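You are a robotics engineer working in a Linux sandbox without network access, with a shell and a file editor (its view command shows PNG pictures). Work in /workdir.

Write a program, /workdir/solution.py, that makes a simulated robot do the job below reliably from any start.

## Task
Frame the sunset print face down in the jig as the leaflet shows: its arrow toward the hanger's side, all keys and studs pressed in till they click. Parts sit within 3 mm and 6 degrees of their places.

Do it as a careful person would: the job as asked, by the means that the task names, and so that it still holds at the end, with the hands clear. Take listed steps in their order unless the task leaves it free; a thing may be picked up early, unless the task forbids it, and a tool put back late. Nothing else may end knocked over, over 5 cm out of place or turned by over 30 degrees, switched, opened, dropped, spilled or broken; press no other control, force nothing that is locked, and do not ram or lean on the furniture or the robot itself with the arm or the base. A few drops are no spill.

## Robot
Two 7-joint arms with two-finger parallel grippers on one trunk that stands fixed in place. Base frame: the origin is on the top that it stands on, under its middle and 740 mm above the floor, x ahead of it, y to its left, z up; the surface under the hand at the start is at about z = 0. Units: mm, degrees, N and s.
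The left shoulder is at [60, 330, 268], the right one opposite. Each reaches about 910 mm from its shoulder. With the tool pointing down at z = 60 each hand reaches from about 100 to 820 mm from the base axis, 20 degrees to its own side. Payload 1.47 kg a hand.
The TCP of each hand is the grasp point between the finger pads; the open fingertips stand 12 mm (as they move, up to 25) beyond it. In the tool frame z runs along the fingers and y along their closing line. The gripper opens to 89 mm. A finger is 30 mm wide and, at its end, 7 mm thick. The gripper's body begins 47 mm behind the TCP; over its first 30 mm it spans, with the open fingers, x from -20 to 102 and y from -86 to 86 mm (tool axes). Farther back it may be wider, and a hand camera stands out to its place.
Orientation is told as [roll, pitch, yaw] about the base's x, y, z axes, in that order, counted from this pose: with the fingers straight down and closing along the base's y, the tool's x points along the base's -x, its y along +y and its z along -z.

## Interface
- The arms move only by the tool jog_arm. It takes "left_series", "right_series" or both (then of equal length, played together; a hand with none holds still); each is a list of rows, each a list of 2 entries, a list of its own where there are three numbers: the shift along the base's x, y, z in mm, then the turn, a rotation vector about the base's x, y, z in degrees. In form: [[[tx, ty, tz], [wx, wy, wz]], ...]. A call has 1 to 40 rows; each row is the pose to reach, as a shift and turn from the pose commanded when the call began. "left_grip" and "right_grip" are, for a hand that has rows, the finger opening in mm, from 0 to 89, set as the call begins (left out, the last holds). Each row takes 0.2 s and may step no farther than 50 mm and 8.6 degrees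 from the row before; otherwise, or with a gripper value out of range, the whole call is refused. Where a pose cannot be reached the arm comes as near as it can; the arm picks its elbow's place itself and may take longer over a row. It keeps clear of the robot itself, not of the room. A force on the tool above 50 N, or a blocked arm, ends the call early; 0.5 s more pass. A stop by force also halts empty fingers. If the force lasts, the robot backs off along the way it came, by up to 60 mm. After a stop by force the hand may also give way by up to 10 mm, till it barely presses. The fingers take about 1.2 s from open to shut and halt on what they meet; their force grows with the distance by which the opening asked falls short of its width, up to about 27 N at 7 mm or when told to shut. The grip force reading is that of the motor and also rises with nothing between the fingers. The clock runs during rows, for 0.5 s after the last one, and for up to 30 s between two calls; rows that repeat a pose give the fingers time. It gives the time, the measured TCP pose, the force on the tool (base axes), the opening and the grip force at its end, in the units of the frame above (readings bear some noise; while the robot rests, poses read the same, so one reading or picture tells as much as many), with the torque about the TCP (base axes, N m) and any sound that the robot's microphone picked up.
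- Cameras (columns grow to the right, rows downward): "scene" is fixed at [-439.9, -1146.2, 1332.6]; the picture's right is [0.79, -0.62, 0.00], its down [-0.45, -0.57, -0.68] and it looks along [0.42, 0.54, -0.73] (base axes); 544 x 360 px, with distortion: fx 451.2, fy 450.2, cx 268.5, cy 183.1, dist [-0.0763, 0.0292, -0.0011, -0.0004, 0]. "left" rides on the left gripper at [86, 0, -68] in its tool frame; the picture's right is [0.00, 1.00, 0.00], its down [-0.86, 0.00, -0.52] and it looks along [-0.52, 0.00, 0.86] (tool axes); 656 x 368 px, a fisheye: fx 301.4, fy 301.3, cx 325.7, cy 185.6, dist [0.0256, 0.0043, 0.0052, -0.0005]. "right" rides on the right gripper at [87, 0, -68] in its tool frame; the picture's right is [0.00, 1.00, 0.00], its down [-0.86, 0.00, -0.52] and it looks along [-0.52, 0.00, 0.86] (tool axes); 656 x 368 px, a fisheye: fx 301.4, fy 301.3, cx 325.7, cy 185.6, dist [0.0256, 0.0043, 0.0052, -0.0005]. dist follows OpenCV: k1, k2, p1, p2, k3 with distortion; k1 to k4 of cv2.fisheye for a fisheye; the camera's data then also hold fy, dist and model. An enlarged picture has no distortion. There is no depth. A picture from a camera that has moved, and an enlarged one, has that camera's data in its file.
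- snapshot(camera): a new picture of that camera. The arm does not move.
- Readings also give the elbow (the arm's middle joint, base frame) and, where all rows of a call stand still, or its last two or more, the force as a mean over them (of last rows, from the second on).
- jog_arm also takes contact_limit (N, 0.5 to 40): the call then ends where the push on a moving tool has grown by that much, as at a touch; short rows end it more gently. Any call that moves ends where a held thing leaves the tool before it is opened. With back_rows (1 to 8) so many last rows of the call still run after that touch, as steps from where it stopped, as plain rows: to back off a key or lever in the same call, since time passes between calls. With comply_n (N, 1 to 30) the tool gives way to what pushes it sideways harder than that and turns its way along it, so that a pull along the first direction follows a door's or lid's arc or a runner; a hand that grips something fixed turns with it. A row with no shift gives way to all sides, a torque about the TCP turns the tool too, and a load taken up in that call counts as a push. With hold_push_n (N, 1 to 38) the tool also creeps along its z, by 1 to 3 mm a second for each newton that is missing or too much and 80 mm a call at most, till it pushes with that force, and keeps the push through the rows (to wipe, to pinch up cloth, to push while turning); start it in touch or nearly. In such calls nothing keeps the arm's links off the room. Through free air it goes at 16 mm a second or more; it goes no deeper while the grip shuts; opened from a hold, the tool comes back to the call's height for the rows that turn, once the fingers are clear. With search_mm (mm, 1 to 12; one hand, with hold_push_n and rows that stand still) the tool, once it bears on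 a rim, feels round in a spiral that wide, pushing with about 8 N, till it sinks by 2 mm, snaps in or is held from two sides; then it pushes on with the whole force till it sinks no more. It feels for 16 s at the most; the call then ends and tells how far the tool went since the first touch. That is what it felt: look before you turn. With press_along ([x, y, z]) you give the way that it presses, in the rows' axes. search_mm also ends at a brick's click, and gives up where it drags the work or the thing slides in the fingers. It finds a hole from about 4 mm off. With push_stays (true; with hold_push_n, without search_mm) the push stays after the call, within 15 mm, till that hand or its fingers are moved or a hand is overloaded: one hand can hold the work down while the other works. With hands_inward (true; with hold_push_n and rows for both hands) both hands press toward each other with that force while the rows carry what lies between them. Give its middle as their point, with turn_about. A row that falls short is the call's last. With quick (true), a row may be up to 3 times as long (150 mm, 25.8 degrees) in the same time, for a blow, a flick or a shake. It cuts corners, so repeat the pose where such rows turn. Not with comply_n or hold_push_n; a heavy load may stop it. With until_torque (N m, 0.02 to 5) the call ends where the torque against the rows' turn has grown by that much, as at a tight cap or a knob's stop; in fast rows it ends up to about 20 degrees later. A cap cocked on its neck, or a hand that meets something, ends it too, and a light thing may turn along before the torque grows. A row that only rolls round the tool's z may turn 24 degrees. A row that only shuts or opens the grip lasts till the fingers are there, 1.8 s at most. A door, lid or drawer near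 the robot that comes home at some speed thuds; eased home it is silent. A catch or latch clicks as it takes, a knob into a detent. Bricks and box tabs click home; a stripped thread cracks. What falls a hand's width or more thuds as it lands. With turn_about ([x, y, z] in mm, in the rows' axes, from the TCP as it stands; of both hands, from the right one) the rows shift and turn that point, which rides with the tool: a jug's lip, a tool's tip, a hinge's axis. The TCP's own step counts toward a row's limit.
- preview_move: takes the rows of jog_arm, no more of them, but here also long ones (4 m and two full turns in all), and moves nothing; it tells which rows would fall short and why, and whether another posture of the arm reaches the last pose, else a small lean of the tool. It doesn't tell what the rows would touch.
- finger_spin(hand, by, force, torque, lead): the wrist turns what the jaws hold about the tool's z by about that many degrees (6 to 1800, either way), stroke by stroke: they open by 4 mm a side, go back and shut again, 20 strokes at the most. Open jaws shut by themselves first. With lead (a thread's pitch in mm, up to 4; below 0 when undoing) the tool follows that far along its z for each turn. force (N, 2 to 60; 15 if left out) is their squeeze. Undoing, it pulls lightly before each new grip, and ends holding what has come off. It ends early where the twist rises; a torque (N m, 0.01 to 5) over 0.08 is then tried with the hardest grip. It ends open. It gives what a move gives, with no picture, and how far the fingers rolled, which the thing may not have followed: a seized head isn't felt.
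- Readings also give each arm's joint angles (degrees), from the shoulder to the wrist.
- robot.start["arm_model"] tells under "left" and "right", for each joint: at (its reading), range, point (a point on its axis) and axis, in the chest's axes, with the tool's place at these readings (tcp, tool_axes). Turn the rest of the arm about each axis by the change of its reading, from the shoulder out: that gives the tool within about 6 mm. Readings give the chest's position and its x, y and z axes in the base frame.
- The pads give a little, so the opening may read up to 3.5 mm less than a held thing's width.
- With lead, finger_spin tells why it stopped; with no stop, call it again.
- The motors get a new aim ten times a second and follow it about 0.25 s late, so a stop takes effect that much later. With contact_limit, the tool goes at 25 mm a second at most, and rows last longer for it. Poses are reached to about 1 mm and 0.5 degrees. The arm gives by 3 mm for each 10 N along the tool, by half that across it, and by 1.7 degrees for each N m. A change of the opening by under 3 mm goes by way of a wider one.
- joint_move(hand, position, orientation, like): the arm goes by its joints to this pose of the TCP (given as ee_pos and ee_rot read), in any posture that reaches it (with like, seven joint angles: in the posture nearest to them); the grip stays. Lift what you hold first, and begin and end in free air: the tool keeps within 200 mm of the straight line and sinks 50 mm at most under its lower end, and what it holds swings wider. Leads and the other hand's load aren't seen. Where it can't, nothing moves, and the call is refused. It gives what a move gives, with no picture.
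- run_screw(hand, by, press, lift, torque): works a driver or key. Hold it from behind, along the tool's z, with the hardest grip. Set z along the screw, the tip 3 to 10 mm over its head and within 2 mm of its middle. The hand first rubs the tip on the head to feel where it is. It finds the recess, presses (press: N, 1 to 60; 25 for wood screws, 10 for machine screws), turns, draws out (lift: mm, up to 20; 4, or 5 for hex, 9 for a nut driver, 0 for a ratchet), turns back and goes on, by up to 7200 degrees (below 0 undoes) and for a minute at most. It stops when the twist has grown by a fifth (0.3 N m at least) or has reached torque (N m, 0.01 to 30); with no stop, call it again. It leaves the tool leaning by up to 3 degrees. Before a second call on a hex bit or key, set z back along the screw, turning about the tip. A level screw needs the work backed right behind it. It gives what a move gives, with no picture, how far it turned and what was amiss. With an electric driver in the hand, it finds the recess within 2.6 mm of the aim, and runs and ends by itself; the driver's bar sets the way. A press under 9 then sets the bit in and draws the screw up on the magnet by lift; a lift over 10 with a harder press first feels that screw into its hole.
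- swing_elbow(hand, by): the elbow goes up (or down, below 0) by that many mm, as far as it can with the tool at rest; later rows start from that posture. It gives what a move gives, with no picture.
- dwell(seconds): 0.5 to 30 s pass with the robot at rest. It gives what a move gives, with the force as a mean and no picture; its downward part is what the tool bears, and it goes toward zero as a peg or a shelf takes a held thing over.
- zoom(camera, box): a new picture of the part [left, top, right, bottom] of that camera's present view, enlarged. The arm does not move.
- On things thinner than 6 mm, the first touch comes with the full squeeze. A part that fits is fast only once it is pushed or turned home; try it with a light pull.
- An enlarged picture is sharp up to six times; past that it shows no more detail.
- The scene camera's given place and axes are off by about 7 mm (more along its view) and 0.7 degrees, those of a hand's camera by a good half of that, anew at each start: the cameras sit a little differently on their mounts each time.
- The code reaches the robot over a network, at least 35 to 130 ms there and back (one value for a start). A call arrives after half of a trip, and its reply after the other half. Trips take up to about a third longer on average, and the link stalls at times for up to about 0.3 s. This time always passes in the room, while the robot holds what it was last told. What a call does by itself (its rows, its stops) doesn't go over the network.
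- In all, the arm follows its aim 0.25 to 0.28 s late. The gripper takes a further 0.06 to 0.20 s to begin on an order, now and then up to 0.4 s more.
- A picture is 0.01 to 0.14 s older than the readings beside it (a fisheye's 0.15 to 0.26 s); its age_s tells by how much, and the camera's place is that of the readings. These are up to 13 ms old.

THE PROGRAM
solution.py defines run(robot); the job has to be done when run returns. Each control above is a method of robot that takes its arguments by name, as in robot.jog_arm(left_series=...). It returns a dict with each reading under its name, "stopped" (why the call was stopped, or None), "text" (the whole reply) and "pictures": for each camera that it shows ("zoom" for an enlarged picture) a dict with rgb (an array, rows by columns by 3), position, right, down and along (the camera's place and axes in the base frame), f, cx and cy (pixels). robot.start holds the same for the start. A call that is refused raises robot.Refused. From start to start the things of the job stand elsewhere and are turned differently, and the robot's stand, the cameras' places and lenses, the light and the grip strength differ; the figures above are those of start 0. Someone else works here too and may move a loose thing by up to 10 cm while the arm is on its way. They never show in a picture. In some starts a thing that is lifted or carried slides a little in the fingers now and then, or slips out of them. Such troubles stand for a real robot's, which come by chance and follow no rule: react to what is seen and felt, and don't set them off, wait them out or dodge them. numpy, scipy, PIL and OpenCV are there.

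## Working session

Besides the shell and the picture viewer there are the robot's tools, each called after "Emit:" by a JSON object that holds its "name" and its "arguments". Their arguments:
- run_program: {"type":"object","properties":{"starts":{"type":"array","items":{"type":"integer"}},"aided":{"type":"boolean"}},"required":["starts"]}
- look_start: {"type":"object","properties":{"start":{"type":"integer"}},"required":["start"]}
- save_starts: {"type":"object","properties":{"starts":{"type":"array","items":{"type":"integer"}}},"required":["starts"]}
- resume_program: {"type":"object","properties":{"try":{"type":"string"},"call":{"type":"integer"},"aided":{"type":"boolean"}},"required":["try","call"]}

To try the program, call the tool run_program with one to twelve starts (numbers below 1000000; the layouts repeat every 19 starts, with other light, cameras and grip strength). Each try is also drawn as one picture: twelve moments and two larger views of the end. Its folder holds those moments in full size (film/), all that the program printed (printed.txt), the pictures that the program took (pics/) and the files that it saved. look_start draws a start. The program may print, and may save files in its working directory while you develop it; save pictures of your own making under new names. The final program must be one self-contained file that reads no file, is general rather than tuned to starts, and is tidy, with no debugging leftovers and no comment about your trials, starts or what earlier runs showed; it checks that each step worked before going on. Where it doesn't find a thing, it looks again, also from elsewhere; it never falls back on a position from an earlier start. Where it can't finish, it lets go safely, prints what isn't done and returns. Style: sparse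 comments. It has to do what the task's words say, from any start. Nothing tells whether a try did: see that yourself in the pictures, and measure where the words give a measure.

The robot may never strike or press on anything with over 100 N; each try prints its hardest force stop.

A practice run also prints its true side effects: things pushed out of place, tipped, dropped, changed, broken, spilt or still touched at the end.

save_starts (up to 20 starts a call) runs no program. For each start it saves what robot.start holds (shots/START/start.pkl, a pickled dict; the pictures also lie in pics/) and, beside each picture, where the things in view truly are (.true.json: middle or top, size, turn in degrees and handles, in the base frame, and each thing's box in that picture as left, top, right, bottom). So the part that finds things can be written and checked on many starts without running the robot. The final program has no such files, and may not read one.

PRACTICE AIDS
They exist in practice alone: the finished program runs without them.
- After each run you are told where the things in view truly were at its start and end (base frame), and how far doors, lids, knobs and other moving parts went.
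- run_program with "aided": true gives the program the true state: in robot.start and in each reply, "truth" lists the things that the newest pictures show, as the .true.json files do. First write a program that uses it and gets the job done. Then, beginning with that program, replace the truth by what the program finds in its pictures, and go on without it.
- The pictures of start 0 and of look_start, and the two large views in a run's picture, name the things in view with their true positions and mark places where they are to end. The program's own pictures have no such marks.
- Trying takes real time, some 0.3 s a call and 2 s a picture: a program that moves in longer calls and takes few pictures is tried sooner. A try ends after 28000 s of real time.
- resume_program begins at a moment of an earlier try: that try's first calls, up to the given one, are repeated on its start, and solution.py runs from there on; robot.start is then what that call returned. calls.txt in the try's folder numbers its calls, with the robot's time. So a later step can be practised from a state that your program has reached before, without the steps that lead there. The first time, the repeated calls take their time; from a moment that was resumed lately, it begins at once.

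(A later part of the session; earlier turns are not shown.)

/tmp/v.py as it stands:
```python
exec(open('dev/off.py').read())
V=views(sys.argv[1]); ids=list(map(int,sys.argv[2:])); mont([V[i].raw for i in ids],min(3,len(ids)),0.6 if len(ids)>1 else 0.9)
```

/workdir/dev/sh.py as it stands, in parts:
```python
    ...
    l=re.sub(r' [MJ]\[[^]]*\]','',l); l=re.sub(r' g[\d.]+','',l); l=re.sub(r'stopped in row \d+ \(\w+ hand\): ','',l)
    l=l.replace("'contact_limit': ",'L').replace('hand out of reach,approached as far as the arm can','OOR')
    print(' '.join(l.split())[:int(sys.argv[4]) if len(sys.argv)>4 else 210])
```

Emit:
{"name": "run_program", "arguments": {"starts": [95,96,97,99,100,101,102,103,104,106,107,113]}}

```text
start 95: the program ran to its end; ended at 1672 s after 892 calls; force stops 0; side effects: none; picture: runs/017_start95/film.png
truly, at the start (base frame, mm): framing jig middle [412.0, -85.0, 19.0], turned -90.0 degrees; long mitred rail middle [273.0, -85.0, 18.0], turned -90.0 degrees; short mitred rail middle [528.0, -437.0, 16.0], turned -160.0 degrees; long mitred rail middle [208.0, -85.0, 18.0], turned -90.0 degrees; short mitred rail middle [442.0, -344.0, 18.0], turned 0.0 degrees; narrow pane middle [303.0, 165.0, 18.0], turned -90.0 degrees; window mount middle [479.0, 165.0, 18.0], turned -90.0 degrees; sunset print middle [215.0, 165.0, 19.0], turned -90.0 degrees; frame backing middle [391.0, 165.0, 20.0], turned -90.0 degrees; butterfly key middle [191.0, -424.0, 16.0], turned 68.0 degrees; butterfly key middle [179.0, -299.0, 16.0], turned -170.0 degrees; butterfly key middle [34.0, -205.0, 7.0], turned 172.0 degrees; butterfly key middle [386.0, -296.0, 16.0], turned -55.0 degrees; press stud middle [140.0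, -420.0, 10.0], turned 144.0 degrees; press stud middle [357.0, -357.0, 19.0], turned 102.0 degrees; press stud middle [191.0, -256.0, 19.0], turned -6.0 degrees
truly, at the end (base frame, mm): framing jig middle [412.0, -85.0, 19.0], turned -90.0 degrees; long mitred rail middle [372.0, -84.0, 30.0], turned -90.0 degrees; short mitred rail middle [413.0, 5.0, 30.0], turned -180.0 degrees; long mitred rail middle [451.0, -85.0, 30.0], turned 90.0 degrees; short mitred rail middle [412.0, -174.0, 30.0], turned 0.0 degrees; narrow pane middle [303.0, 165.0, 18.0], turned -90.0 degrees; window mount middle [479.0, 165.0, 18.0], turned -90.0 degrees; sunset print middle [215.0, 165.0, 19.0], turned -90.0 degrees; frame backing middle [391.0, 165.0, 20.0], turned -90.0 degrees; butterfly key middle [191.0, -424.0, 16.0], turned 68.0 degrees; butterfly key middle [179.0, -299.0, 16.0], turned -170.0 degrees; butterfly key middle [451.0, -174.0, 35.0], turned 0.0 degrees; butterfly key middle [373.0, -173.0, 35.0], turned -90.0 degrees; press stud middle [140.0, -420.0, 10.0], turned 144.0 degrees; press stud middle [357.0, -357.0, 19.0], turned 102.0 degrees; press stud middle [191.0, -256.0, 19.0], turned -6.0 degrees
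Looking again: a part slipped out of the fingers.
Looking again: the fingers did not get down to the key.
Looking again: the fingers did not get down to the key.
Looking again: the fingers did not get down to the key.
Looking again: the fingers did not get down to the key.
Looking again: the fingers did not get down to the key.
Looking again: the fingers did not get down to the key.
Looking again: the fingers did not get down to the key.
Looking again: the fingers did not get down to the key.
Looking again: the fingers did not get down to the key.
Looking again: the fingers did not get down to the key.
Looking again: the fingers did not get down to the key.
Looking again: the fingers did not get down to the key.
Looking again: the fingers did not get down to the key.
Looking again: the fingers did not get down to the key.
Looking again: the fingers did not get down to the key.
Looking again: the fingers did not get down to the key.
Looking again: the fingers did not get down to the key.
Looking again: the fingers did not get down to the key.
Looking again: the fingers did not get down to the key.
Looking again: the fingers did not get down to the key.
Looking again: the fingers did not get down to the key.
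Looking again: the fingers did not get down to the key.
Looking again: the fingers did not get down to the key.
Looking again: the fingers did not get down to the key.
Looking again: the fingers did not get down to the key.
Looking again: the fingers did not get down to the key.
Looking again: the fingers did not get down to the key.
Looking again: the fingers did not get down to the key.
Looking again: the fingers did not get down to the key.
Looking again: the fingers did not get down to the key.
Not done: key, key, pane, mount, print, backing, stud, stud, stud, stud. Stopped at the first of these, as it would not go into its place.

start 96: the program ran to its end; ended at 990 s after 605 calls; force stops 0; side effects: none; picture: runs/017_start96/film.png
truly, at the start (base frame, mm): framing jig middle [412.0, 15.0, 19.0], turned -90.0 degrees; long mitred rail middle [119.0, -70.0, 9.0], turned 106.0 degrees; short mitred rail middle [437.0, -171.0, 18.0], turned 170.0 degrees; long mitred rail middle [207.0, 15.0, 18.0], turned -90.0 degrees; short mitred rail middle [502.0, -264.0, 18.0], turned 62.0 degrees; narrow pane middle [303.0, 265.0, 18.0], turned -90.0 degrees; window mount middle [479.0, 265.0, 18.0], turned -90.0 degrees; sunset print middle [215.0, 265.0, 19.0], turned -90.0 degrees; frame backing middle [391.0, 265.0, 20.0], turned -90.0 degrees; butterfly key middle [336.0, -194.0, 16.0], turned 31.0 degrees; butterfly key middle [175.0, -273.0, 16.0], turned 24.0 degrees; butterfly key middle [277.0, -98.0, 16.0], turned -91.0 degrees; butterfly key middle [428.0, -243.0, 16.0], turned 58.0 degrees; press stud middle [180.0, -327.0, 19.0], turned 32.0 degrees; press stud middle [253.0, -23.0, 19.0], turned -7.0 degrees; press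 stud middle [293.0, 12.0, 19.0], turned 62.0 degrees
truly, at the end (base frame, mm): framing jig middle [412.0, 15.0, 19.0], turned -90.0 degrees; long mitred rail middle [452.0, 16.0, 30.0], turned 90.0 degrees; short mitred rail middle [412.0, 105.0, 30.0], turned -180.0 degrees; long mitred rail middle [373.0, 15.0, 30.0], turned -90.0 degrees; short mitred rail middle [412.0, -74.0, 30.0], turned 0.0 degrees; narrow pane middle [412.0, 15.0, 27.0], turned -90.0 degrees; window mount middle [411.0, 15.0, 30.0], turned -90.0 degrees; sunset print middle [412.0, 16.0, 33.0], turned -90.0 degrees; frame backing middle [412.0, 16.0, 37.0], turned -90.0 degrees; butterfly key middle [451.0, -73.0, 35.0], turned 1.0 degrees; butterfly key middle [373.0, 105.0, 35.0], turned -1.0 degrees; butterfly key middle [373.0, -74.0, 35.0], turned -89.0 degrees; butterfly key middle [451.0, 105.0, 35.0], turned 91.0 degrees; press stud middle [447.0, -29.0, 39.0], turned 29.0 degrees; press stud middle [447.0, 61.0, 39.0], turned -6.0 degrees; press stud middle [377.0, 60.0, 39.0], turned 68.0 degrees
Looking again: the fingers did not get down to the key.
The print is framed.

start 97: the program ran to its end; ended at 1091 s after 662 calls; force stops 0; side effects: none; picture: runs/017_start97/film.png
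truly, at the start (base frame, mm): framing jig middle [372.0, 70.0, 19.0], turned -4.0 degrees; long mitred rail middle [85.0, 149.0, 9.0], turned 99.0 degrees; short mitred rail middle [438.0, -140.0, 18.0], turned 130.0 degrees; long mitred rail middle [207.0, 15.0, 18.0], turned -90.0 degrees; short mitred rail middle [490.0, -254.0, 18.0], turned 173.0 degrees; narrow pane middle [303.0, 265.0, 18.0], turned -90.0 degrees; window mount middle [479.0, 265.0, 18.0], turned -90.0 degrees; sunset print middle [215.0, 265.0, 19.0], turned -90.0 degrees; frame backing middle [391.0, 265.0, 20.0], turned -90.0 degrees; butterfly key middle [253.0, -63.0, 16.0], turned 5.0 degrees; butterfly key middle [181.0, -122.0, 16.0], turned -4.0 degrees; butterfly key middle [109.0, -258.0, 7.0], turned 6.0 degrees; butterfly key middle [459.0, -309.0, 16.0], turned 172.0 degrees; press stud middle [240.0, -401.0, 10.0], turned -174.0 degrees; press stud middle [183.0, -356.0, 10.0], turned -149.0 degrees; press stud middle [139.0, -147.0, 10.0], turned -130.0 degrees
truly, at the end (base frame, mm): framing jig middle [372.0, 70.0, 19.0], turned -4.0 degrees; long mitred rail middle [369.0, 31.0, 30.0], turned -4.0 degrees; short mitred rail middle [282.0, 76.0, 30.0], turned -94.0 degrees; long mitred rail middle [375.0, 110.0, 30.0], turned 176.0 degrees; short mitred rail middle [461.0, 64.0, 30.0], turned 86.0 degrees; narrow pane middle [372.0, 70.0, 27.0], turned -4.0 degrees; window mount middle [372.0, 70.0, 30.0], turned -4.0 degrees; sunset print middle [373.0, 70.0, 33.0], turned -4.0 degrees; frame backing middle [372.0, 71.0, 37.0], turned -4.0 degrees; butterfly key middle [286.0, 116.0, 35.0], turned -4.0 degrees; butterfly key middle [458.0, 26.0, 35.0], turned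 -4.0 degrees; butterfly key middle [464.0, 103.0, 35.0], turned -94.0 degrees; butterfly key middle [280.0, 37.0, 35.0], turned -94.0 degrees; press stud middle [414.0, 33.0, 39.0], turned -93.0 degrees; press stud middle [325.0, 38.0, 39.0], turned -62.0 degrees; press stud middle [420.0, 102.0, 39.0], turned -43.0 degrees
Looking again: the fingers did not close on the short rail.
Looking again: the fingers did not get down to the key.
The print is framed.

start 99: the program ran to its end; ended at 1009 s after 628 calls; force stops 0; side effects: none; picture: runs/017_start99/film.png
truly, at the start (base frame, mm): framing jig middle [412.0, 15.0, 19.0], turned -90.0 degrees; long mitred rail middle [284.0, 32.0, 18.0], turned -96.0 degrees; short mitred rail middle [443.0, -173.0, 18.0], turned -15.0 degrees; long mitred rail middle [207.0, 15.0, 18.0], turned -90.0 degrees; short mitred rail middle [413.0, -287.0, 18.0], turned 10.0 degrees; narrow pane middle [303.0, 265.0, 18.0], turned -90.0 degrees; window mount middle [479.0, 265.0, 18.0], turned -90.0 degrees; sunset print middle [215.0, 265.0, 19.0], turned -90.0 degrees; frame backing middle [391.0, 265.0, 20.0], turned -90.0 degrees; butterfly key middle [161.0, -126.0, 7.0], turned 94.0 degrees; butterfly key middle [308.0, -390.0, 7.0], turned -71.0 degrees; butterfly key middle [98.0, -135.0, 7.0], turned -153.0 degrees; butterfly key middle [346.0, -198.0, 16.0], turned -176.0 degrees; press stud middle [275.0, -206.0, 19.0], turned 127.0 degrees; press stud middle [157.0, -22.0, 10.0], turned 148.0 degrees; press stud middle [323.0, -299.0, 19.0], turned -70.0 degrees
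truly, at the end (base frame, mm): framing jig middle [412.0, 15.0, 19.0], turned -90.0 degrees; long mitred rail middle [372.0, 16.0, 30.0], turned -90.0 degrees; short mitred rail middle [412.0, -74.0, 30.0], turned 0.0 degrees; long mitred rail middle [452.0, 15.0, 30.0], turned 90.0 degrees; short mitred rail middle [412.0, 105.0, 30.0], turned 180.0 degrees; narrow pane middle [412.0, 16.0, 27.0], turned -90.0 degrees; window mount middle [412.0, 15.0, 30.0], turned -90.0 degrees; sunset print middle [412.0, 15.0, 33.0], turned -90.0 degrees; frame backing middle [412.0, 16.0, 37.0], turned -90.0 degrees; butterfly key middle [451.0, 104.0, 35.0], turned 89.0 degrees; butterfly key middle [373.0, 105.0, 35.0], turned 1.0 degrees; butterfly key middle [373.0, -73.0, 35.0], turned 90.0 degrees; butterfly key middle [451.0, -74.0, 35.0], turned 180.0 degrees; press stud middle [447.0, -30.0, 39.0], turned 132.0 degrees; press stud middle [377.0, 61.0, 39.0], turned 147.0 degrees; press stud middle [377.0, -29.0, 39.0], turned -72.0 degrees
The print is framed.

start 100: the program ran to its end; ended at 371 s after 169 calls; force stops 0; side effects: none; picture: runs/017_start100/film.png
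truly, at the start (base frame, mm): framing jig middle [412.0, 215.0, 19.0], turned -90.0 degrees; long mitred rail middle [272.0, 215.0, 18.0], turned -90.0 degrees; short mitred rail middle [442.0, 25.0, 18.0], turned 0.0 degrees; long mitred rail middle [275.0, -176.0, 15.0], turned 73.0 degrees; short mitred rail middle [442.0, -45.0, 18.0], turned 0.0 degrees; narrow pane middle [303.0, 465.0, 18.0], turned -90.0 degrees; window mount middle [479.0, 465.0, 18.0], turned -90.0 degrees; sunset print middle [215.0, 465.0, 19.0], turned -90.0 degrees; frame backing middle [391.0, 465.0, 20.0], turned -90.0 degrees; butterfly key middle [537.0, -84.0, 7.0], turned 53.0 degrees; butterfly key middle [109.0, -168.0, 7.0], turned -32.0 degrees; butterfly key middle [435.0, -112.0, 16.0], turned 85.0 degrees; butterfly key middle [373.0, -105.0, 16.0], turned 175.0 degrees; press stud middle [187.0, 64.0, 19.0], turned -144.0 degrees; press stud middle [132.0, 88.0, 10.0], turned 52.0 degrees; press stud middle [118.0, -3.0, 10.0], turned -131.0 degrees
truly, at the end (base frame, mm): framing jig middle [412.0, 215.0, 19.0], turned -90.0 degrees; long mitred rail middle [272.0, 215.0, 18.0], turned -90.0 degrees; short mitred rail middle [442.0, 25.0, 18.0], turned 0.0 degrees; long mitred rail middle [275.0, -176.0, 15.0], turned 73.0 degrees; short mitred rail middle [442.0, -45.0, 18.0], turned 0.0 degrees; narrow pane middle [303.0, 465.0, 18.0], turned -90.0 degrees; window mount middle [479.0, 465.0, 18.0], turned -90.0 degrees; sunset print middle [215.0, 465.0, 19.0], turned -90.0 degrees; frame backing middle [391.0, 465.0, 20.0], turned -90.0 degrees; butterfly key middle [537.0, -84.0, 7.0], turned 53.0 degrees; butterfly key middle [109.0, -168.0, 7.0], turned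 -32.0 degrees; butterfly key middle [435.0, -112.0, 16.0], turned 85.0 degrees; butterfly key middle [373.0, -105.0, 16.0], turned 175.0 degrees; press stud middle [187.0, 64.0, 19.0], turned -144.0 degrees; press stud middle [132.0, 88.0, 10.0], turned 52.0 degrees; press stud middle [118.0, -3.0, 10.0], turned -131.0 degrees
Not done: long rail, long rail, short rail, short rail, key, key, key, key, pane, mount, print, backing, stud, stud, stud, stud. Stopped at the first of these, as it was not found on the table.

start 101: the program ran to its end; ended at 1168 s after 720 calls; force stops 0; side effects: none; picture: runs/017_start101/film.png
truly, at the start (base frame, mm): framing jig middle [412.0, 115.0, 19.0], turned -90.0 degrees; long mitred rail middle [163.0, -223.0, 15.0], turned 92.0 degrees; short mitred rail middle [442.0, -75.0, 18.0], turned 0.0 degrees; long mitred rail middle [178.0, 146.0, 18.0], turned -90.0 degrees; short mitred rail middle [453.0, -191.0, 18.0], turned 92.0 degrees; narrow pane middle [303.0, 365.0, 18.0], turned -90.0 degrees; window mount middle [479.0, 365.0, 18.0], turned -90.0 degrees; sunset print middle [215.0, 365.0, 19.0], turned -90.0 degrees; frame backing middle [391.0, 365.0, 20.0], turned -90.0 degrees; butterfly key middle [297.0, 61.0, 16.0], turned -44.0 degrees; butterfly key middle [304.0, 232.0, 16.0], turned -164.0 degrees; butterfly key middle [295.0, -32.0, 16.0], turned 133.0 degrees; butterfly key middle [122.0, 15.0, 7.0], turned 104.0 degrees; press stud middle [273.0, -163.0, 19.0], turned -74.0 degrees; press stud middle [232.0, -293.0, 10.0], turned 131.0 degrees; press stud middle [404.0, -116.0, 19.0], turned -102.0 degrees
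truly, at the end (base frame, mm): framing jig middle [412.0, 115.0, 19.0], turned -90.0 degrees; long mitred rail middle [373.0, 115.0, 30.0], turned -90.0 degrees; short mitred rail middle [412.0, 25.0, 30.0], turned 0.0 degrees; long mitred rail middle [452.0, 115.0, 30.0], turned 90.0 degrees; short mitred rail middle [412.0, 205.0, 30.0], turned 180.0 degrees; narrow pane middle [412.0, 116.0, 27.0], turned 90.0 degrees; window mount middle [412.0, 115.0, 30.0], turned 90.0 degrees; sunset print middle [413.0, 115.0, 33.0], turned -90.0 degrees; frame backing middle [412.0, 116.0, 37.0], turned -90.0 degrees; butterfly key middle [373.0, 204.0, 35.0], turned -1.0 degrees; butterfly key middle [451.0, 26.0, 35.0], turned 180.0 degrees; butterfly key middle [451.0, 204.0, 35.0], turned -90.0 degrees; butterfly key middle [373.0, 26.0, 35.0], turned 90.0 degrees; press stud middle [447.0, 70.0, 39.0], turned -69.0 degrees; press stud middle [447.0, 160.0, 39.0], turned 131.0 degrees; press stud middle [377.0, 70.0, 39.0], turned -97.0 degrees
The print is framed.

start 102: the program ran to its end; ended at 936 s after 591 calls; force stops 0; side effects: none; picture: runs/017_start102/film.png
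truly, at the start (base frame, mm): framing jig middle [412.0, 115.0, 19.0], turned -90.0 degrees; long mitred rail middle [272.0, 115.0, 18.0], turned -90.0 degrees; short mitred rail middle [368.0, -276.0, 9.0], turned 8.0 degrees; long mitred rail middle [207.0, 115.0, 18.0], turned -90.0 degrees; short mitred rail middle [195.0, -270.0, 9.0], turned -9.0 degrees; narrow pane middle [303.0, 365.0, 18.0], turned -90.0 degrees; window mount middle [479.0, 365.0, 18.0], turned -90.0 degrees; sunset print middle [215.0, 365.0, 19.0], turned -90.0 degrees; frame backing middle [391.0, 365.0, 20.0], turned -90.0 degrees; butterfly key middle [189.0, -46.0, 16.0], turned 173.0 degrees; butterfly key middle [491.0, -135.0, 16.0], turned 18.0 degrees; butterfly key middle [158.0, -210.0, 7.0], turned -134.0 degrees; butterfly key middle [486.0, -83.0, 16.0], turned 9.0 degrees; press stud middle [402.0, -101.0, 19.0], turned -69.0 degrees; press stud middle [196.0, -107.0, 19.0], turned 57.0 degrees; press stud middle [420.0, -52.0, 19.0], turned 129.0 degrees
truly, at the end (base frame, mm): framing jig middle [412.0, 115.0, 19.0], turned -90.0 degrees; long mitred rail middle [373.0, 115.0, 30.0], turned -90.0 degrees; short mitred rail middle [412.0, 25.0, 30.0], turned 0.0 degrees; long mitred rail middle [452.0, 115.0, 30.0], turned 90.0 degrees; short mitred rail middle [412.0, 204.0, 30.0], turned 180.0 degrees; narrow pane middle [412.0, 115.0, 27.0], turned 90.0 degrees; window mount middle [412.0, 114.0, 30.0], turned 90.0 degrees; sunset print middle [412.0, 114.0, 33.0], turned -90.0 degrees; frame backing middle [412.0, 115.0, 37.0], turned -90.0 degrees; butterfly key middle [451.0, 204.0, 35.0], turned -90.0 degrees; butterfly key middle [373.0, 204.0, 35.0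], turned 0.0 degrees; butterfly key middle [373.0, 26.0, 35.0], turned -90.0 degrees; butterfly key middle [451.0, 26.0, 35.0], turned 0.0 degrees; press stud middle [447.0, 70.0, 39.0], turned -74.0 degrees; press stud middle [377.0, 160.0, 39.0], turned 55.0 degrees; press stud middle [377.0, 70.0, 39.0], turned 131.0 degrees
The print is framed.

start 103: the program ran to its end; ended at 1394 s after 818 calls; force stops 0; side effects: none; picture: runs/017_start103/film.png
truly, at the start (base frame, mm): framing jig middle [412.0, 115.0, 19.0], turned -90.0 degrees; long mitred rail middle [272.0, 115.0, 18.0], turned -90.0 degrees; short mitred rail middle [442.0, -74.0, 18.0], turned 0.0 degrees; long mitred rail middle [154.0, 20.0, 14.0], turned -87.0 degrees; short mitred rail middle [478.0, -210.0, 18.0], turned 118.0 degrees; narrow pane middle [303.0, 365.0, 18.0], turned -90.0 degrees; window mount middle [479.0, 365.0, 18.0], turned -90.0 degrees; sunset print middle [215.0, 365.0, 19.0], turned -90.0 degrees; frame backing middle [391.0, 365.0, 20.0], turned -90.0 degrees; butterfly key middle [221.0, -321.0, 7.0], turned 19.0 degrees; butterfly key middle [110.0, 16.0, 7.0], turned -108.0 degrees; butterfly key middle [353.0, -159.0, 16.0], turned -1.0 degrees; butterfly key middle [169.0, -242.0, 11.0], turned 18.0 degrees; press stud middle [127.0, -145.0, 10.0], turned 26.0 degrees; press stud middle [262.0, -108.0, 19.0], turned -63.0 degrees; press stud middle [346.0, -264.0, 10.0], turned 130.0 degrees
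truly, at the end (base frame, mm): framing jig middle [412.0, 115.0, 19.0], turned -90.0 degrees; long mitred rail middle [373.0, 114.0, 30.0], turned -90.0 degrees; short mitred rail middle [412.0, 25.0, 30.0], turned 0.0 degrees; long mitred rail middle [452.0, 115.0, 30.0], turned 90.0 degrees; short mitred rail middle [412.0, 204.0, 30.0], turned -180.0 degrees; narrow pane middle [412.0, 115.0, 27.0], turned 90.0 degrees; window mount middle [413.0, 114.0, 30.0], turned 90.0 degrees; sunset print middle [412.0, 114.0, 33.0], turned -90.0 degrees; frame backing middle [412.0, 115.0, 37.0], turned -90.0 degrees; butterfly key middle [451.0, 204.0, 35.0], turned 89.0 degrees; butterfly key middle [373.0, 25.0, 35.0], turned -91.0 degrees; butterfly key middle [451.0, 25.0, 35.0], turned 0.0 degrees; butterfly key middle [373.0, 204.0, 35.0], turned -1.0 degrees; press stud middle [447.0, 160.0, 39.0], turned 114.0 degrees; press stud middle [377.0, 69.0, 39.0], turned -63.0 degrees; press stud middle [447.0, 70.0, 39.0], turned 130.0 degrees
Looking again: the long rail is not as it was.
Looking again: the fingers did not get down to the key.
Looking again: the right hand was held up on its way.
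Looking again: the right hand was held up on its way.
Looking again: the right hand was held up on its way.
Looking again: the right hand was held up on its way.
Looking again: the key is not seated.
The print is framed.

start 104: the program ran to its end; ended at 1207 s after 758 calls; force stops 0; side effects: none; picture: runs/017_start104/film.png
truly, at the start (base frame, mm): framing jig middle [362.0, 65.0, 19.0], turned -90.0 degrees; long mitred rail middle [222.0, 65.0, 18.0], turned -90.0 degrees; short mitred rail middle [392.0, -124.0, 18.0], turned 0.0 degrees; long mitred rail middle [157.0, 65.0, 18.0], turned -90.0 degrees; short mitred rail middle [458.0, -271.0, 18.0], turned -87.0 degrees; narrow pane middle [253.0, 315.0, 18.0], turned -90.0 degrees; window mount middle [429.0, 315.0, 18.0], turned -90.0 degrees; sunset print middle [165.0, 315.0, 19.0], turned -90.0 degrees; frame backing middle [341.0, 315.0, 20.0], turned -90.0 degrees; butterfly key middle [127.0, -79.0, 16.0], turned -18.0 degrees; butterfly key middle [392.0, -247.0, 16.0], turned -39.0 degrees; butterfly key middle [131.0, -125.0, 16.0], turned 160.0 degrees; butterfly key middle [257.0, -299.0, 7.0], turned -52.0 degrees; press stud middle [111.0, 113.0, 10.0], turned -169.0 degrees; press stud middle [77.0, -221.0, 10.0], turned -156.0 degrees; press stud middle [338.0, -242.0, 19.0], turned 34.0 degrees
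truly, at the end (base frame, mm): framing jig middle [362.0, 65.0, 19.0], turned -90.0 degrees; long mitred rail middle [323.0, 65.0, 30.0], turned -90.0 degrees; short mitred rail middle [362.0, -25.0, 30.0], turned 0.0 degrees; long mitred rail middle [402.0, 65.0, 30.0], turned 90.0 degrees; short mitred rail middle [362.0, 154.0, 30.0], turned -180.0 degrees; narrow pane middle [362.0, 65.0, 27.0], turned -90.0 degrees; window mount middle [362.0, 64.0, 30.0], turned -90.0 degrees; sunset print middle [362.0, 65.0, 33.0], turned -90.0 degrees; frame backing middle [362.0, 65.0, 37.0], turned -90.0 degrees; butterfly key middle [401.0, -24.0, 35.0], turned 0.0 degrees; butterfly key middle [323.0, 154.0, 35.0], turned 0.0 degrees; butterfly key middle [323.0, -24.0, 35.0], turned 90.0 degrees; butterfly key middle [401.0, 154.0, 35.0], turned -91.0 degrees; press stud middle [327.0, 20.0, 39.0], turned -173.0 degrees; press stud middle [327.0, 110.0, 39.0], turned 115.0 degrees; press stud middle [397.0, 20.0, 39.0], turned 37.0 degrees
The print is framed.

start 106: the program ran to its end; ended at 1013 s after 604 calls; force stops 0; side effects: none; picture: runs/017_start106/film.png
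truly, at the start (base frame, mm): framing jig middle [412.0, 115.0, 19.0], turned -90.0 degrees; long mitred rail middle [270.0, -121.0, 18.0], turned 86.0 degrees; short mitred rail middle [463.0, -64.0, 18.0], turned 164.0 degrees; long mitred rail middle [207.0, 115.0, 18.0], turned -90.0 degrees; short mitred rail middle [366.0, -334.0, 9.0], turned 4.0 degrees; narrow pane middle [303.0, 365.0, 18.0], turned -90.0 degrees; window mount middle [479.0, 365.0, 18.0], turned -90.0 degrees; sunset print middle [215.0, 365.0, 19.0], turned -90.0 degrees; frame backing middle [391.0, 365.0, 20.0], turned -90.0 degrees; butterfly key middle [429.0, -226.0, 16.0], turned -67.0 degrees; butterfly key middle [269.0, 60.0, 16.0], turned -172.0 degrees; butterfly key middle [106.0, -62.0, 7.0], turned -102.0 degrees; butterfly key middle [165.0, -204.0, 12.0], turned -62.0 degrees; press stud middle [114.0, 56.0, 10.0], turned 23.0 degrees; press stud middle [477.0, -213.0, 19.0], turned 29.0 degrees; press stud middle [188.0, -159.0, 19.0], turned 93.0 degrees
truly, at the end (base frame, mm): framing jig middle [412.0, 115.0, 19.0], turned -90.0 degrees; long mitred rail middle [452.0, 115.0, 30.0], turned 90.0 degrees; short mitred rail middle [412.0, 25.0, 30.0], turned 0.0 degrees; long mitred rail middle [372.0, 115.0, 30.0], turned -90.0 degrees; short mitred rail middle [412.0, 205.0, 30.0], turned 180.0 degrees; narrow pane middle [413.0, 116.0, 27.0], turned 90.0 degrees; window mount middle [412.0, 115.0, 30.0], turned 90.0 degrees; sunset print middle [412.0, 115.0, 33.0], turned -90.0 degrees; frame backing middle [412.0, 116.0, 37.0], turned -90.0 degrees; butterfly key middle [373.0, 26.0, 35.0], turned -90.0 degrees; butterfly key middle [451.0, 26.0, 35.0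], turned 179.0 degrees; butterfly key middle [373.0, 205.0, 35.0], turned 0.0 degrees; butterfly key middle [451.0, 204.0, 35.0], turned 90.0 degrees; press stud middle [377.0, 70.0, 39.0], turned 22.0 degrees; press stud middle [377.0, 160.0, 39.0], turned 27.0 degrees; press stud middle [447.0, 160.0, 39.0], turned -177.0 degrees
The print is framed.

start 107: the program ran to its end; ended at 1002 s after 614 calls; force stops 0; side effects: none; picture: runs/017_start107/film.png
truly, at the start (base frame, mm): framing jig middle [412.0, 15.0, 19.0], turned -90.0 degrees; long mitred rail middle [195.0, 84.0, 18.0], turned 166.0 degrees; short mitred rail middle [409.0, -184.0, 18.0], turned 51.0 degrees; long mitred rail middle [179.0, -302.0, 18.0], turned 106.0 degrees; short mitred rail middle [529.0, -255.0, 17.0], turned -144.0 degrees; narrow pane middle [303.0, 265.0, 18.0], turned -90.0 degrees; window mount middle [479.0, 265.0, 18.0], turned -90.0 degrees; sunset print middle [215.0, 265.0, 19.0], turned -90.0 degrees; frame backing middle [391.0, 265.0, 20.0], turned -90.0 degrees; butterfly key middle [118.0, 8.0, 7.0], turned -180.0 degrees; butterfly key middle [472.0, -334.0, 16.0], turned 105.0 degrees; butterfly key middle [278.0, -43.0, 16.0], turned 173.0 degrees; butterfly key middle [118.0, -163.0, 7.0], turned -16.0 degrees; press stud middle [392.0, -373.0, 10.0], turned 72.0 degrees; press stud middle [349.0, -371.0, 10.0], turned 166.0 degrees; press stud middle [291.0, -329.0, 19.0], turned 2.0 degrees
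truly, at the end (base frame, mm): framing jig middle [412.0, 16.0, 19.0], turned -90.0 degrees; long mitred rail middle [372.0, 16.0, 30.0], turned -90.0 degrees; short mitred rail middle [411.0, -73.0, 30.0], turned 0.0 degrees; long mitred rail middle [451.0, 16.0, 30.0], turned 90.0 degrees; short mitred rail middle [412.0, 106.0, 30.0], turned -180.0 degrees; narrow pane middle [411.0, 16.0, 27.0], turned -90.0 degrees; window mount middle [411.0, 16.0, 30.0], turned -90.0 degrees; sunset print middle [411.0, 15.0, 33.0], turned -90.0 degrees; frame backing middle [412.0, 16.0, 37.0], turned -90.0 degrees; butterfly key middle [373.0, -73.0, 35.0], turned 90.0 degrees; butterfly key middle [450.0, 105.0, 35.0], turned 90.0 degrees; butterfly key middle [373.0, 105.0, 35.0], turned 180.0 degrees; butterfly key middle [450.0, -73.0, 35.0], turned -180.0 degrees; press stud middle [446.0, 61.0, 39.0], turned 161.0 degrees; press stud middle [377.0, -29.0, 39.0], turned -105.0 degrees; press stud middle [377.0, 61.0, 39.0], turned 89.0 degrees
The print is framed.

start 113: the program ran to its end; ended at 1350 s after 731 calls; force stops 0; side effects: none; picture: runs/017_start113/film.png
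truly, at the start (base frame, mm): framing jig middle [412.0, 65.0, 19.0], turned -90.0 degrees; long mitred rail middle [177.0, 21.0, 18.0], turned -180.0 degrees; short mitred rail middle [442.0, -124.0, 18.0], turned 0.0 degrees; long mitred rail middle [115.0, -141.0, 14.0], turned 140.0 degrees; short mitred rail middle [442.0, -194.0, 18.0], turned 0.0 degrees; narrow pane middle [303.0, 315.0, 18.0], turned -90.0 degrees; window mount middle [479.0, 315.0, 18.0], turned -90.0 degrees; sunset print middle [215.0, 315.0, 19.0], turned -90.0 degrees; frame backing middle [391.0, 315.0, 20.0], turned -90.0 degrees; butterfly key middle [487.0, -336.0, 7.0], turned -54.0 degrees; butterfly key middle [272.0, -196.0, 16.0], turned -17.0 degrees; butterfly key middle [240.0, -329.0, 7.0], turned -168.0 degrees; butterfly key middle [154.0, -256.0, 7.0], turned 65.0 degrees; press stud middle [420.0, -240.0, 19.0], turned -20.0 degrees; press stud middle [526.0, -240.0, 10.0], turned 142.0 degrees; press stud middle [294.0, -312.0, 10.0], turned 141.0 degrees
truly, at the end (base frame, mm): framing jig middle [412.0, 65.0, 19.0], turned -90.0 degrees; long mitred rail middle [372.0, 65.0, 30.0], turned -90.0 degrees; short mitred rail middle [412.0, -24.0, 30.0], turned 0.0 degrees; long mitred rail middle [451.0, 65.0, 30.0], turned 90.0 degrees; short mitred rail middle [412.0, 154.0, 30.0], turned 180.0 degrees; narrow pane middle [360.0, 179.0, 38.0], turned -89.0 degrees; window mount middle [479.0, 315.0, 18.0], turned -90.0 degrees; sunset print middle [215.0, 315.0, 19.0], turned -90.0 degrees; frame backing middle [391.0, 315.0, 20.0], turned -90.0 degrees; butterfly key middle [373.0, 154.0, 35.0], turned 0.0 degrees; butterfly key middle [451.0, -24.0, 35.0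], turned 0.0 degrees; butterfly key middle [373.0, -24.0, 35.0], turned -89.0 degrees; butterfly key middle [451.0, 154.0, 34.0], turned 0.0 degrees; press stud middle [420.0, -240.0, 19.0], turned -20.0 degrees; press stud middle [526.0, -240.0, 10.0], turned 142.0 degrees; press stud middle [294.0, -312.0, 10.0], turned 141.0 degrees
Looking again: the key is not as it was.
Looking again: a part slipped out of the fingers.
Looking again: the pane is not as it was.
Looking again: the pane is not where it was.
Looking again: the pane is not where it was.
Looking again: the fingers did not close on the pane.
Looking again: the pane is not where it was.
Looking again: the pane is not where it was.
Looking again: the fingers did not close on the pane.
Looking again: the pane is not where it was.
Looking again: the pane is not where it was.
Looking again: the pane is not where it was.
Looking again: the pane is not as it was.
Looking again: the pane is not where it was.
Looking again: the pane is not where it was.
Looking again: the pane is not as it was.
Looking again: the pane is not where it was.
Looking again: the pane is not where it was.
Looking again: the pane is not as it was.
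Looking again: the pane is not where it was.
Looking again: the pane is not where it was.
Looking again: the pane is not as it was.
Looking again: the pane is not where it was.
Not done: pane, mount, print, backing, stud, stud, stud, stud. Stopped at the first of these, as it would not go into its place.
```

```bash
cd /workdir; grep -v '^   #' runs/017_start100/log.txt | cut -c1-200 | head -20; for s in 95 96 97 103; do echo == $s; grep -B1 'did not get down' runs/017_start$s/log.txt | grep '#' | sed -E 's/ M\[[^]]*\]//; s/hand out of reach,approached as far as the arm can//' | cut -c1-290 | head -5; done; python3 /tmp/v.py 017_start100 0 1 2 3 4 5
```

```text
=fit jig [v0 v1 v2 v3 v4 v5 v6 v7] [-1.64  3.14 -0.01  0.05  0.01 -2.03] 0.75
=calibrate -> [[ 88.06 2.69 -68.85 89.84 0.03 -30.57] [412.05 215. 20.99 -89.96 0.04 -0.01] 0.94]
!! calibrate Trouble the right hand was held up on its way
=fit jig [v13 v14 v15 v16 v17 v18 v19 v20] [ 0.14  1.23  0.01 -0.04 -0.   -1.98] 0.86
=calibrate -> [[ 88.21 2.58 -68.55 89.84 0.12 -30.65] [412.03 214.99 21.01 -89.96 -0.04 0. ] 0.93]
!! calibrate Trouble the right hand was held up on its way
=fit jig [v26 v27 v28 v29 v30 v31 v32 v33] [-0.16  2.98  0.01 -0.02 -0.   -1.96] 0.74
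=calibrate -> [[ 88.29 2.9 -68.45 89.96 0.05 -30.7 ] [411.79 214.85 21.01 -90.05 -0.02 -0. ] 0.93]
!! calibrate Trouble the right hand was held up on its way
=fit jig [v39 v40 v41 v42 v43 v44 v45 v46] [-0.32  3.52  0.01 -0.05 -0.   -2.02] 0.83
=calibrate -> [[ 88.12 2.61 -68.85 89.86 0.13 -30.6 ] [412.06 214.75 21.01 -90.01 -0.05 0. ] 0.96]
!! calibrate Trouble the right hand was held up on its way
=fit jig [v52 v53 v54 v55 v56 v57 v58 v59] [ 0.25  3.01  0.   -0.   -0.   -1.97] 0.87
=calibrate -> [[ 88.04 2.85 -68.63 89.86 0.04 -30.63] [412.09 215. 21. -89.96 -0. -0. ] 0.95]
!! calibrate Trouble the right hand was held up on its way
=fit jig [v65 v66 v67 v68 v69 v70 v71 v72] [ 0.02  3.05  0.01 -0.   -0.   -2.  ] 0.73
=calibrate -> [[ 88.27 2.76 -68.67 89.93 0.08 -30.63] [411.95 214.88 21.01 -90.06 -0. 0. ] 0.94]
!! calibrate Trouble the right hand was held up on its way
END 370.6 cpu 33
== 95
   #261 t430 r n14 d[  0.   -1.5 -39.1] {'contact_limit': 4} -> [179.4,-297.9,80.8] [-0.2,-18.0,144.2] F[0.0,0.2,-0.3] o38.2 g0.0 J[-19,-58,23,181,29,75,14] right : row 2 (row 2: the arm would meet the robot's body; short by 5.0 mm and 0.0 degrees)
   #315 t522 r n12 d[  0.2  -1.3 -33.6] {'contact_limit': 4} -> [195.4,-421.2,74.1] [0.1,-8.8,-157.3] F[0.4,-0.9,-0.5] o38.1 g0.1 J[127,61,-137,181,34,63,-72] right : row 2 (row 2: the arm would meet the robot's body; short by 6.0 mm and 0.0 degrees)
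   #337 t573 r n13 d[  0.2  -0.5 -38.1] {'contact_limit': 4} -> [179.5,-298.6,78.7] [0.2,-17.9,144.8] F[0.3,-0.5,0.0] o38.6 g0.1 J[-18,-57,23,181,28,74,14] right : row 2 (row 2: the arm would meet the robot's body; short by 5.0 mm and 0.0 degrees)
   #357 t617 r n14 d[  1.3   0.1 -39.9] {'contact_limit': 4} -> [178.2,-299.3,81.6] [-0.2,-18.0,144.9] F[-0.4,0.0,-0.1] o37.6 g0.0 J[-20,-59,24,181,29,76,13] right : row 2 (row 2: the arm would meet the robot's body; short by 5.0 mm and 0.0 degrees)
   #377 t660 r n14 d[ -0.4  -0.5 -41.9] {'contact_limit': 4} -> [179.6,-298.9,78.8] [0.1,-18.2,145.0] F[-1.0,0.3,-0.3] o37.8 g0.0 J[-20,-58,26,181,30,75,12] right : row 3 (row 3: the arm would meet the robot's body; short by 5.0 mm and 0.0 degrees)
== 96
   #290 t480 r n7 d[  0.   0. -20.] {'contact_limit': 4} -> [175.8,-273.2,62.4] [0.0,-18.2,159.7] F[0.9,0.2,0.1] o37.9 g0.1 J[-5,-49,23,181,29,66,12] right : row 2 (row 2: the arm would meet the robot's body; short by 6.0 mm and 0.0 degrees)
== 97
   #308 t499 l n7 d[ -0.   0. -20.] {'contact_limit': 4} -> [123.0,-240.9,40.5] [-2.6,63.4,49.0] F[0.2,-0.4,-0.2] o27.6 g0.1 J[175,-103,-110,119,-84,18,-32] the left forearm leant on something,up to 41 N | hardest press of base,trunk or arm so far: 39 N
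== 103
   #280 t469 r n7 d[ -0.  -0. -20.] {'contact_limit': 4} -> [224.6,-323.4,47.1] [0.0,-8.9,153.7] F[-0.6,-1.1,-0.2] o38.0 g0.1 J[-16,-41,24,181,26,48,8] right : row 3 (row 3: the arm would meet the robot's body; short by 4.0 mm and 0.0 degrees)
```

View /tmp/a.png

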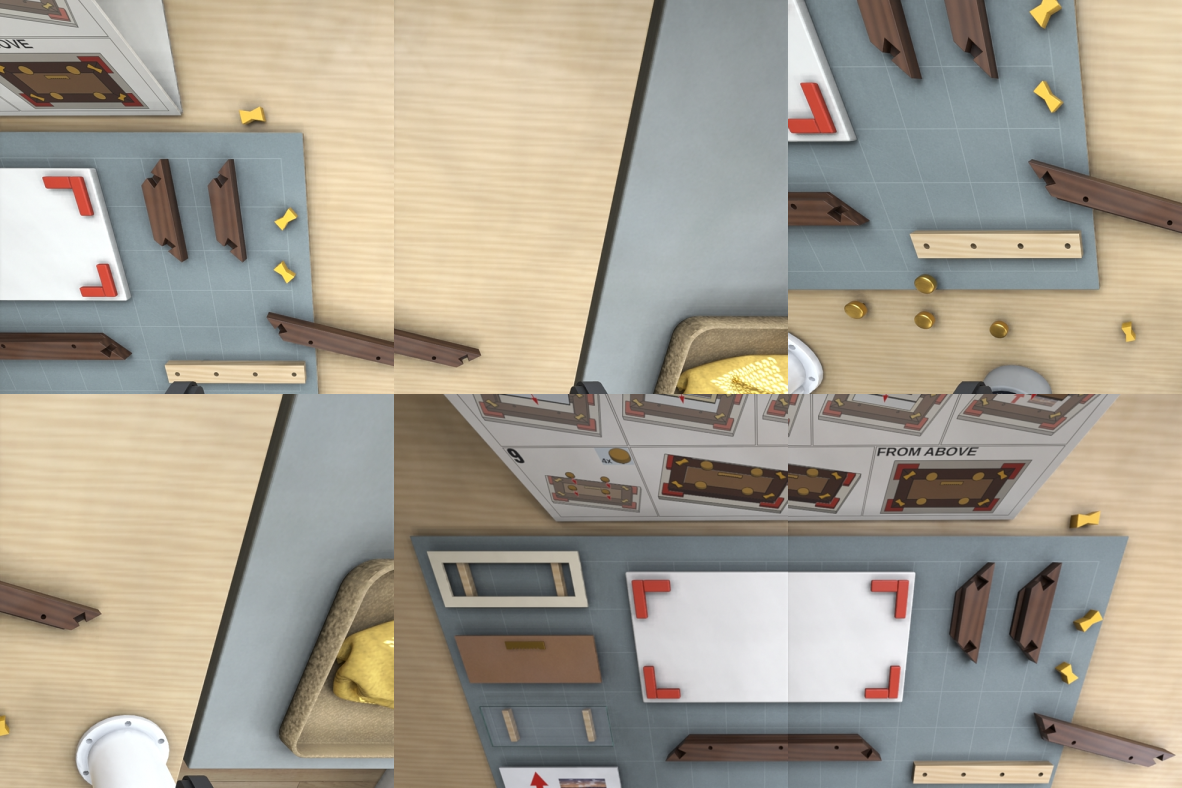

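```bash
cd /workdir && f() { sed -E 's/ [MF]\[[^]]*\]//g; s/hand out of reach,approached as far as the arm can//; s/ +/ /g; s/ o[0-9.]+ g[0-9.]+//' | cut -c1-${1:-260}; }; grep -m1 -B2 'held up' runs/017_start100/log.txt | f; grep -l 'leant' runs/01[57]*/log.txt; awk '/#28[0-9] /,/#345 /' runs/017_start97/log.txt | grep -vE 'zoom|recheck| n1 d|preview|in_fingers' | f; grep -B1 'held up' runs/017_start103/log.txt | grep '#' | f
```

```text
 #30 zoom v12 
 #31 t71 r n17 d[ 0. 300. 0.] -> [373.1,284.6,232.1] [-0.1,0.0,-179.1] J[61,63,12,20,-10,98,64] right : row 8 (row 8: the arm is stretched; short by 5.0 mm and 0.0 degrees)
!! calibrate Trouble the right hand was held up on its way
runs/017_start97/log.txt
 #280 t458 r n10 d[-0.5 -0.3 -8.9] {'right_grip': 0.0} -> [279.6,37.3,81.1] [0.0,-0.1,-139.0] J[60,6,-1,137,0,37,18] 
 #282 t462 r n21 d[ 0. 0. -20.] {'contact_limit': 2} -> [280.0,37.2,65.6] [0.0,-0.1,-139.0] J[60,8,-1,137,0,35,18] heard: snap | stopped in row 18 (right hand): touch
 #283 t464 r n6 d[ 0. 0. 45.] -> [279.5,37.3,110.5] [-0.1,0.0,-139.0] J[60,2,-1,135,0,42,18] 
PICK <key [ 108.5 -257.4 6.4 51.4 0. 0. ] s1 f0>
 #284 t472 r n22 d[ -50.3 -617.4 169.4] -> [229.9,-580.5,280.6] [0.2,0.1,150.2] J[4,-52,-42,137,-32,87,7] 
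 #287 t475 l n5 d[0. 0. 0.] -> [228.1,579.5,280.1] [-0.1,-0.1,-150.0] J[-3,-48,-38,138,-28,84,3] 
 #292 t479 r n5 d[0. 0. 0.] -> [229.9,-580.2,280.5] [0.2,0.1,149.7] J[4,-52,-42,137,-32,87,8] 
=choose_plan -> Plan(c32.8 left w12.6 m8.0 tip[ 3. 0. 11.] Goal([463.3 102.7 34.5 131. 0. 0. ] slot) put[447. 122. 57. 131. 63. 0.])
 #304 t491 l n32 d[ 25.1 -637.8 -160. ] -> [254.1,-58.4,118.6] [-0.2,51.0,63.8] J[136,-53,-96,153,-8,11,-76] 
 #305 t496 l n19 d[-130.7 -179.8 -46.2] -> [122.3,-238.3,74.6] [-0.2,62.9,51.2] J[175,-97,-108,122,-80,18,-28] 
 #307 t497 l n3 d[ 0.2 -0. -25. ] -> [122.1,-238.5,49.5] [-0.3,62.9,51.1] J[175,-101,-110,120,-83,18,-30] 
 #308 t499 l n7 d[ -0. 0. -20.] {'contact_limit': 4} -> [123.0,-240.9,40.5] [-2.6,63.4,49.0] J[175,-103,-110,119,-84,18,-32] the left forearm leant on something,up to 41 N | hardest press of base,trunk or arm so far: 39 N
!! pick Trouble the fingers did not get down to the key
RECOVER
 #309 t501 l n6 d[ 0. 0. 35.] -> [122.3,-237.5,65.2] [-0.3,62.9,51.2] J[175,-100,-108,122,-83,19,-28] the left forearm leant on something,up to 39 N | hardest press of base,trunk or arm so far: 39 N
LOOK_ROUND [ 109.2 -258.5 29.3]
 #310 t507 l n26 d[217.7 567.5 304.8] -> [340.6,330.4,369.7] [0.1,0.1,-179.8] J[77,-61,-37,123,-34,108,44] hardest press of base,trunk or arm so far: 39 N
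 #311 t509 joint_move {'hand': 'left', 'position': [340.0, 330.0, 370.0], 'orientation': [0.0, -1.2722218725854067e-14, 180.0], 'like': [0, -30, 0, 110, 0, 80, 0]} -> [340.0, 329.9, 369.9] [-0.1, 0.0, 179.8] J[14.8, -38.3, -9.4, 126.3, -5.9, 91.6, 7.0] E[-76.6
 #312 t512 l n11 d[-110. 250.1 -89.9] -> [230.5,578.6,279.4] [0.0,0.1,-149.9] J[-6,-46,-36,138,-26,82,1] hardest press of base,trunk or arm so far: 39 N
 #314 t518 r n20 d[-39.4 322.6 -83.2] {'right_grip': 89.0} -> [190.7,-258.4,197.4] [0.0,-18.0,-179.6] J[27,-54,-6,161,2,89,23] hardest press of base,trunk or arm so far: 39 N
 #317 t524 r n24 d[-110.3 75.1 -0. ] -> [78.9,-182.1,197.5] [-0.2,-18.0,-69.6] J[78,-54,12,161,2,89,-27] hardest press of base,trunk or arm so far: 39 N
=review [v45 v46] -> [<stud [ 375.7 -296.6 23. 0.7 0. 0. ] s1 f0>]
INSPECT <key [ 108.8 -257.5 6.4 51.5 0. 0. ] s0 f1>
 #320 t530 r n14 d[ 29.8 -63.4 -92.1] -> [109.0,-247.0,105.4] [0.0,-17.8,-98.9] J[124,-102,-59,174,-48,118,43] hardest press of base,trunk or arm so far: 39 N
 #323 t535 r n16 d[ 8.5 -5.3 0. ] -> [117.4,-250.6,104.8] [0.2,-17.9,-149.2] J[102,-109,-65,174,-48,118,73] hardest press of base,trunk or arm so far: 39 N
=review [v47 v48] -> [<key [ 108.9 -257.9 6.4 51.7 0. 0. ] s1 f0>]
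PICK <key [ 108.9 -257.9 6.4 51.7 0. 0. ] s1 f0>
 #325 t543 r n22 d[ 111.3 -329. 175.3] -> [229.5,-580.8,281.0] [0.0,-0.1,149.8] J[51,-94,-42,131,-57,128,42] hardest press of base,trunk or arm so far: 39 N
 #328 t546 l n5 d[0. 0. 0.] -> [230.5,578.6,279.4] [0.0,0.1,-149.9] J[-6,-46,-36,138,-26,82,1] hardest press of base,trunk or arm so far: 39 N
 #333 t550 r n5 d[0. 0. 0.] -> [229.5,-580.7,280.9] [0.0,-0.1,149.9] J[51,-94,-42,131,-57,128,42] hardest press of base,trunk or arm so far: 39 N
=choose_plan -> Plan(c28.1 left w12.6 m8.0 tip[1.5 0. 7.3] Goal([311. -84. 18. 135. -15. 0.] mat) put[300. -73. 45. 135. 39. 0.])
 #343 t561 l n32 d[ 23.1 -638.7 -159.7] -> [254.4,-60.1,120.7] [0.2,43.5,64.1] J[137,-41,-90,152,3,14,-77] hardest press of base,trunk or arm so far: 39 N
 #344 t566 l n19 d[-130.7 -182.1 -46.8] -> [122.1,-239.7,73.1] [0.0,54.0,51.7] J[175,-103,-100,121,-92,36,-18] hardest press of base,trunk or arm so far: 39 N
 #394 t680 r n11 d[-7.6 3.4 -4.4] {'right_grip': 0.0} -> [457.2,202.3,84.8] [0.5,-9.1,-135.5] J[52,87,-7,-3,8,105,8] right : row 3 (row 3: joint 4 at its end (1 is at the shoulder); short by 3.0 mm and 3.0 degrees)
 #396 t683 r n25 d[-228.3 -781.4 162.7] -> [457.0,194.5,121.0] [0.5,-9.5,-135.1] J[52,84,-7,-2,8,108,8] right : row 3 (row 3: joint 4 at its end (1 is at the shoulder); short by 32.0 mm and 1.0 degrees)
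 #399 t691 r n11 d[ -4.8 19.6 -78.9] -> [455.5,186.8,156.0] [0.5,-9.1,-135.6] J[52,81,-7,-4,8,112,8] right : row 3 (row 3: joint 4 at its end (1 is at the shoulder); short by 38.0 mm and 5.0 degrees)
 #401 t694 r n25 d[-225.5 -766.8 89. ] -> [452.1,176.6,193.7] [0.5,-9.1,-135.6] J[51,78,-7,-4,8,115,8] right : row 3 (row 3: joint 4 at its end (1 is at the shoulder); short by 27.0 mm and 1.0 degrees)
 #403 t698 r n24 d[-222.1 -756.6 51.3] -> [449.0,163.4,229.0] [0.5,-9.1,-135.0] J[51,74,-7,-4,8,119,7] right : row 3 (row 3: joint 4 at its end (1 is at the shoulder); short by 26.0 mm and 0.0 degrees)
 #405 t701 r n24 d[-218.4 -743. 13.4] -> [445.1,147.9,266.0] [0.5,-9.0,-135.0] J[50,71,-7,-4,8,122,6] right : row 3 (row 3: joint 4 at its end (1 is at the shoulder); short by 22.0 mm and 0.0 degrees)
 #407 t704 r n24 d[-215.1 -727.9 -21. ] -> [440.9,130.7,300.8] [0.5,-9.1,-135.1] J[50,67,-7,-4,7,126,5] right : row 3 (row 3: joint 4 at its end (1 is at the shoulder); short by 20.0 mm and 0.0 degrees)
```

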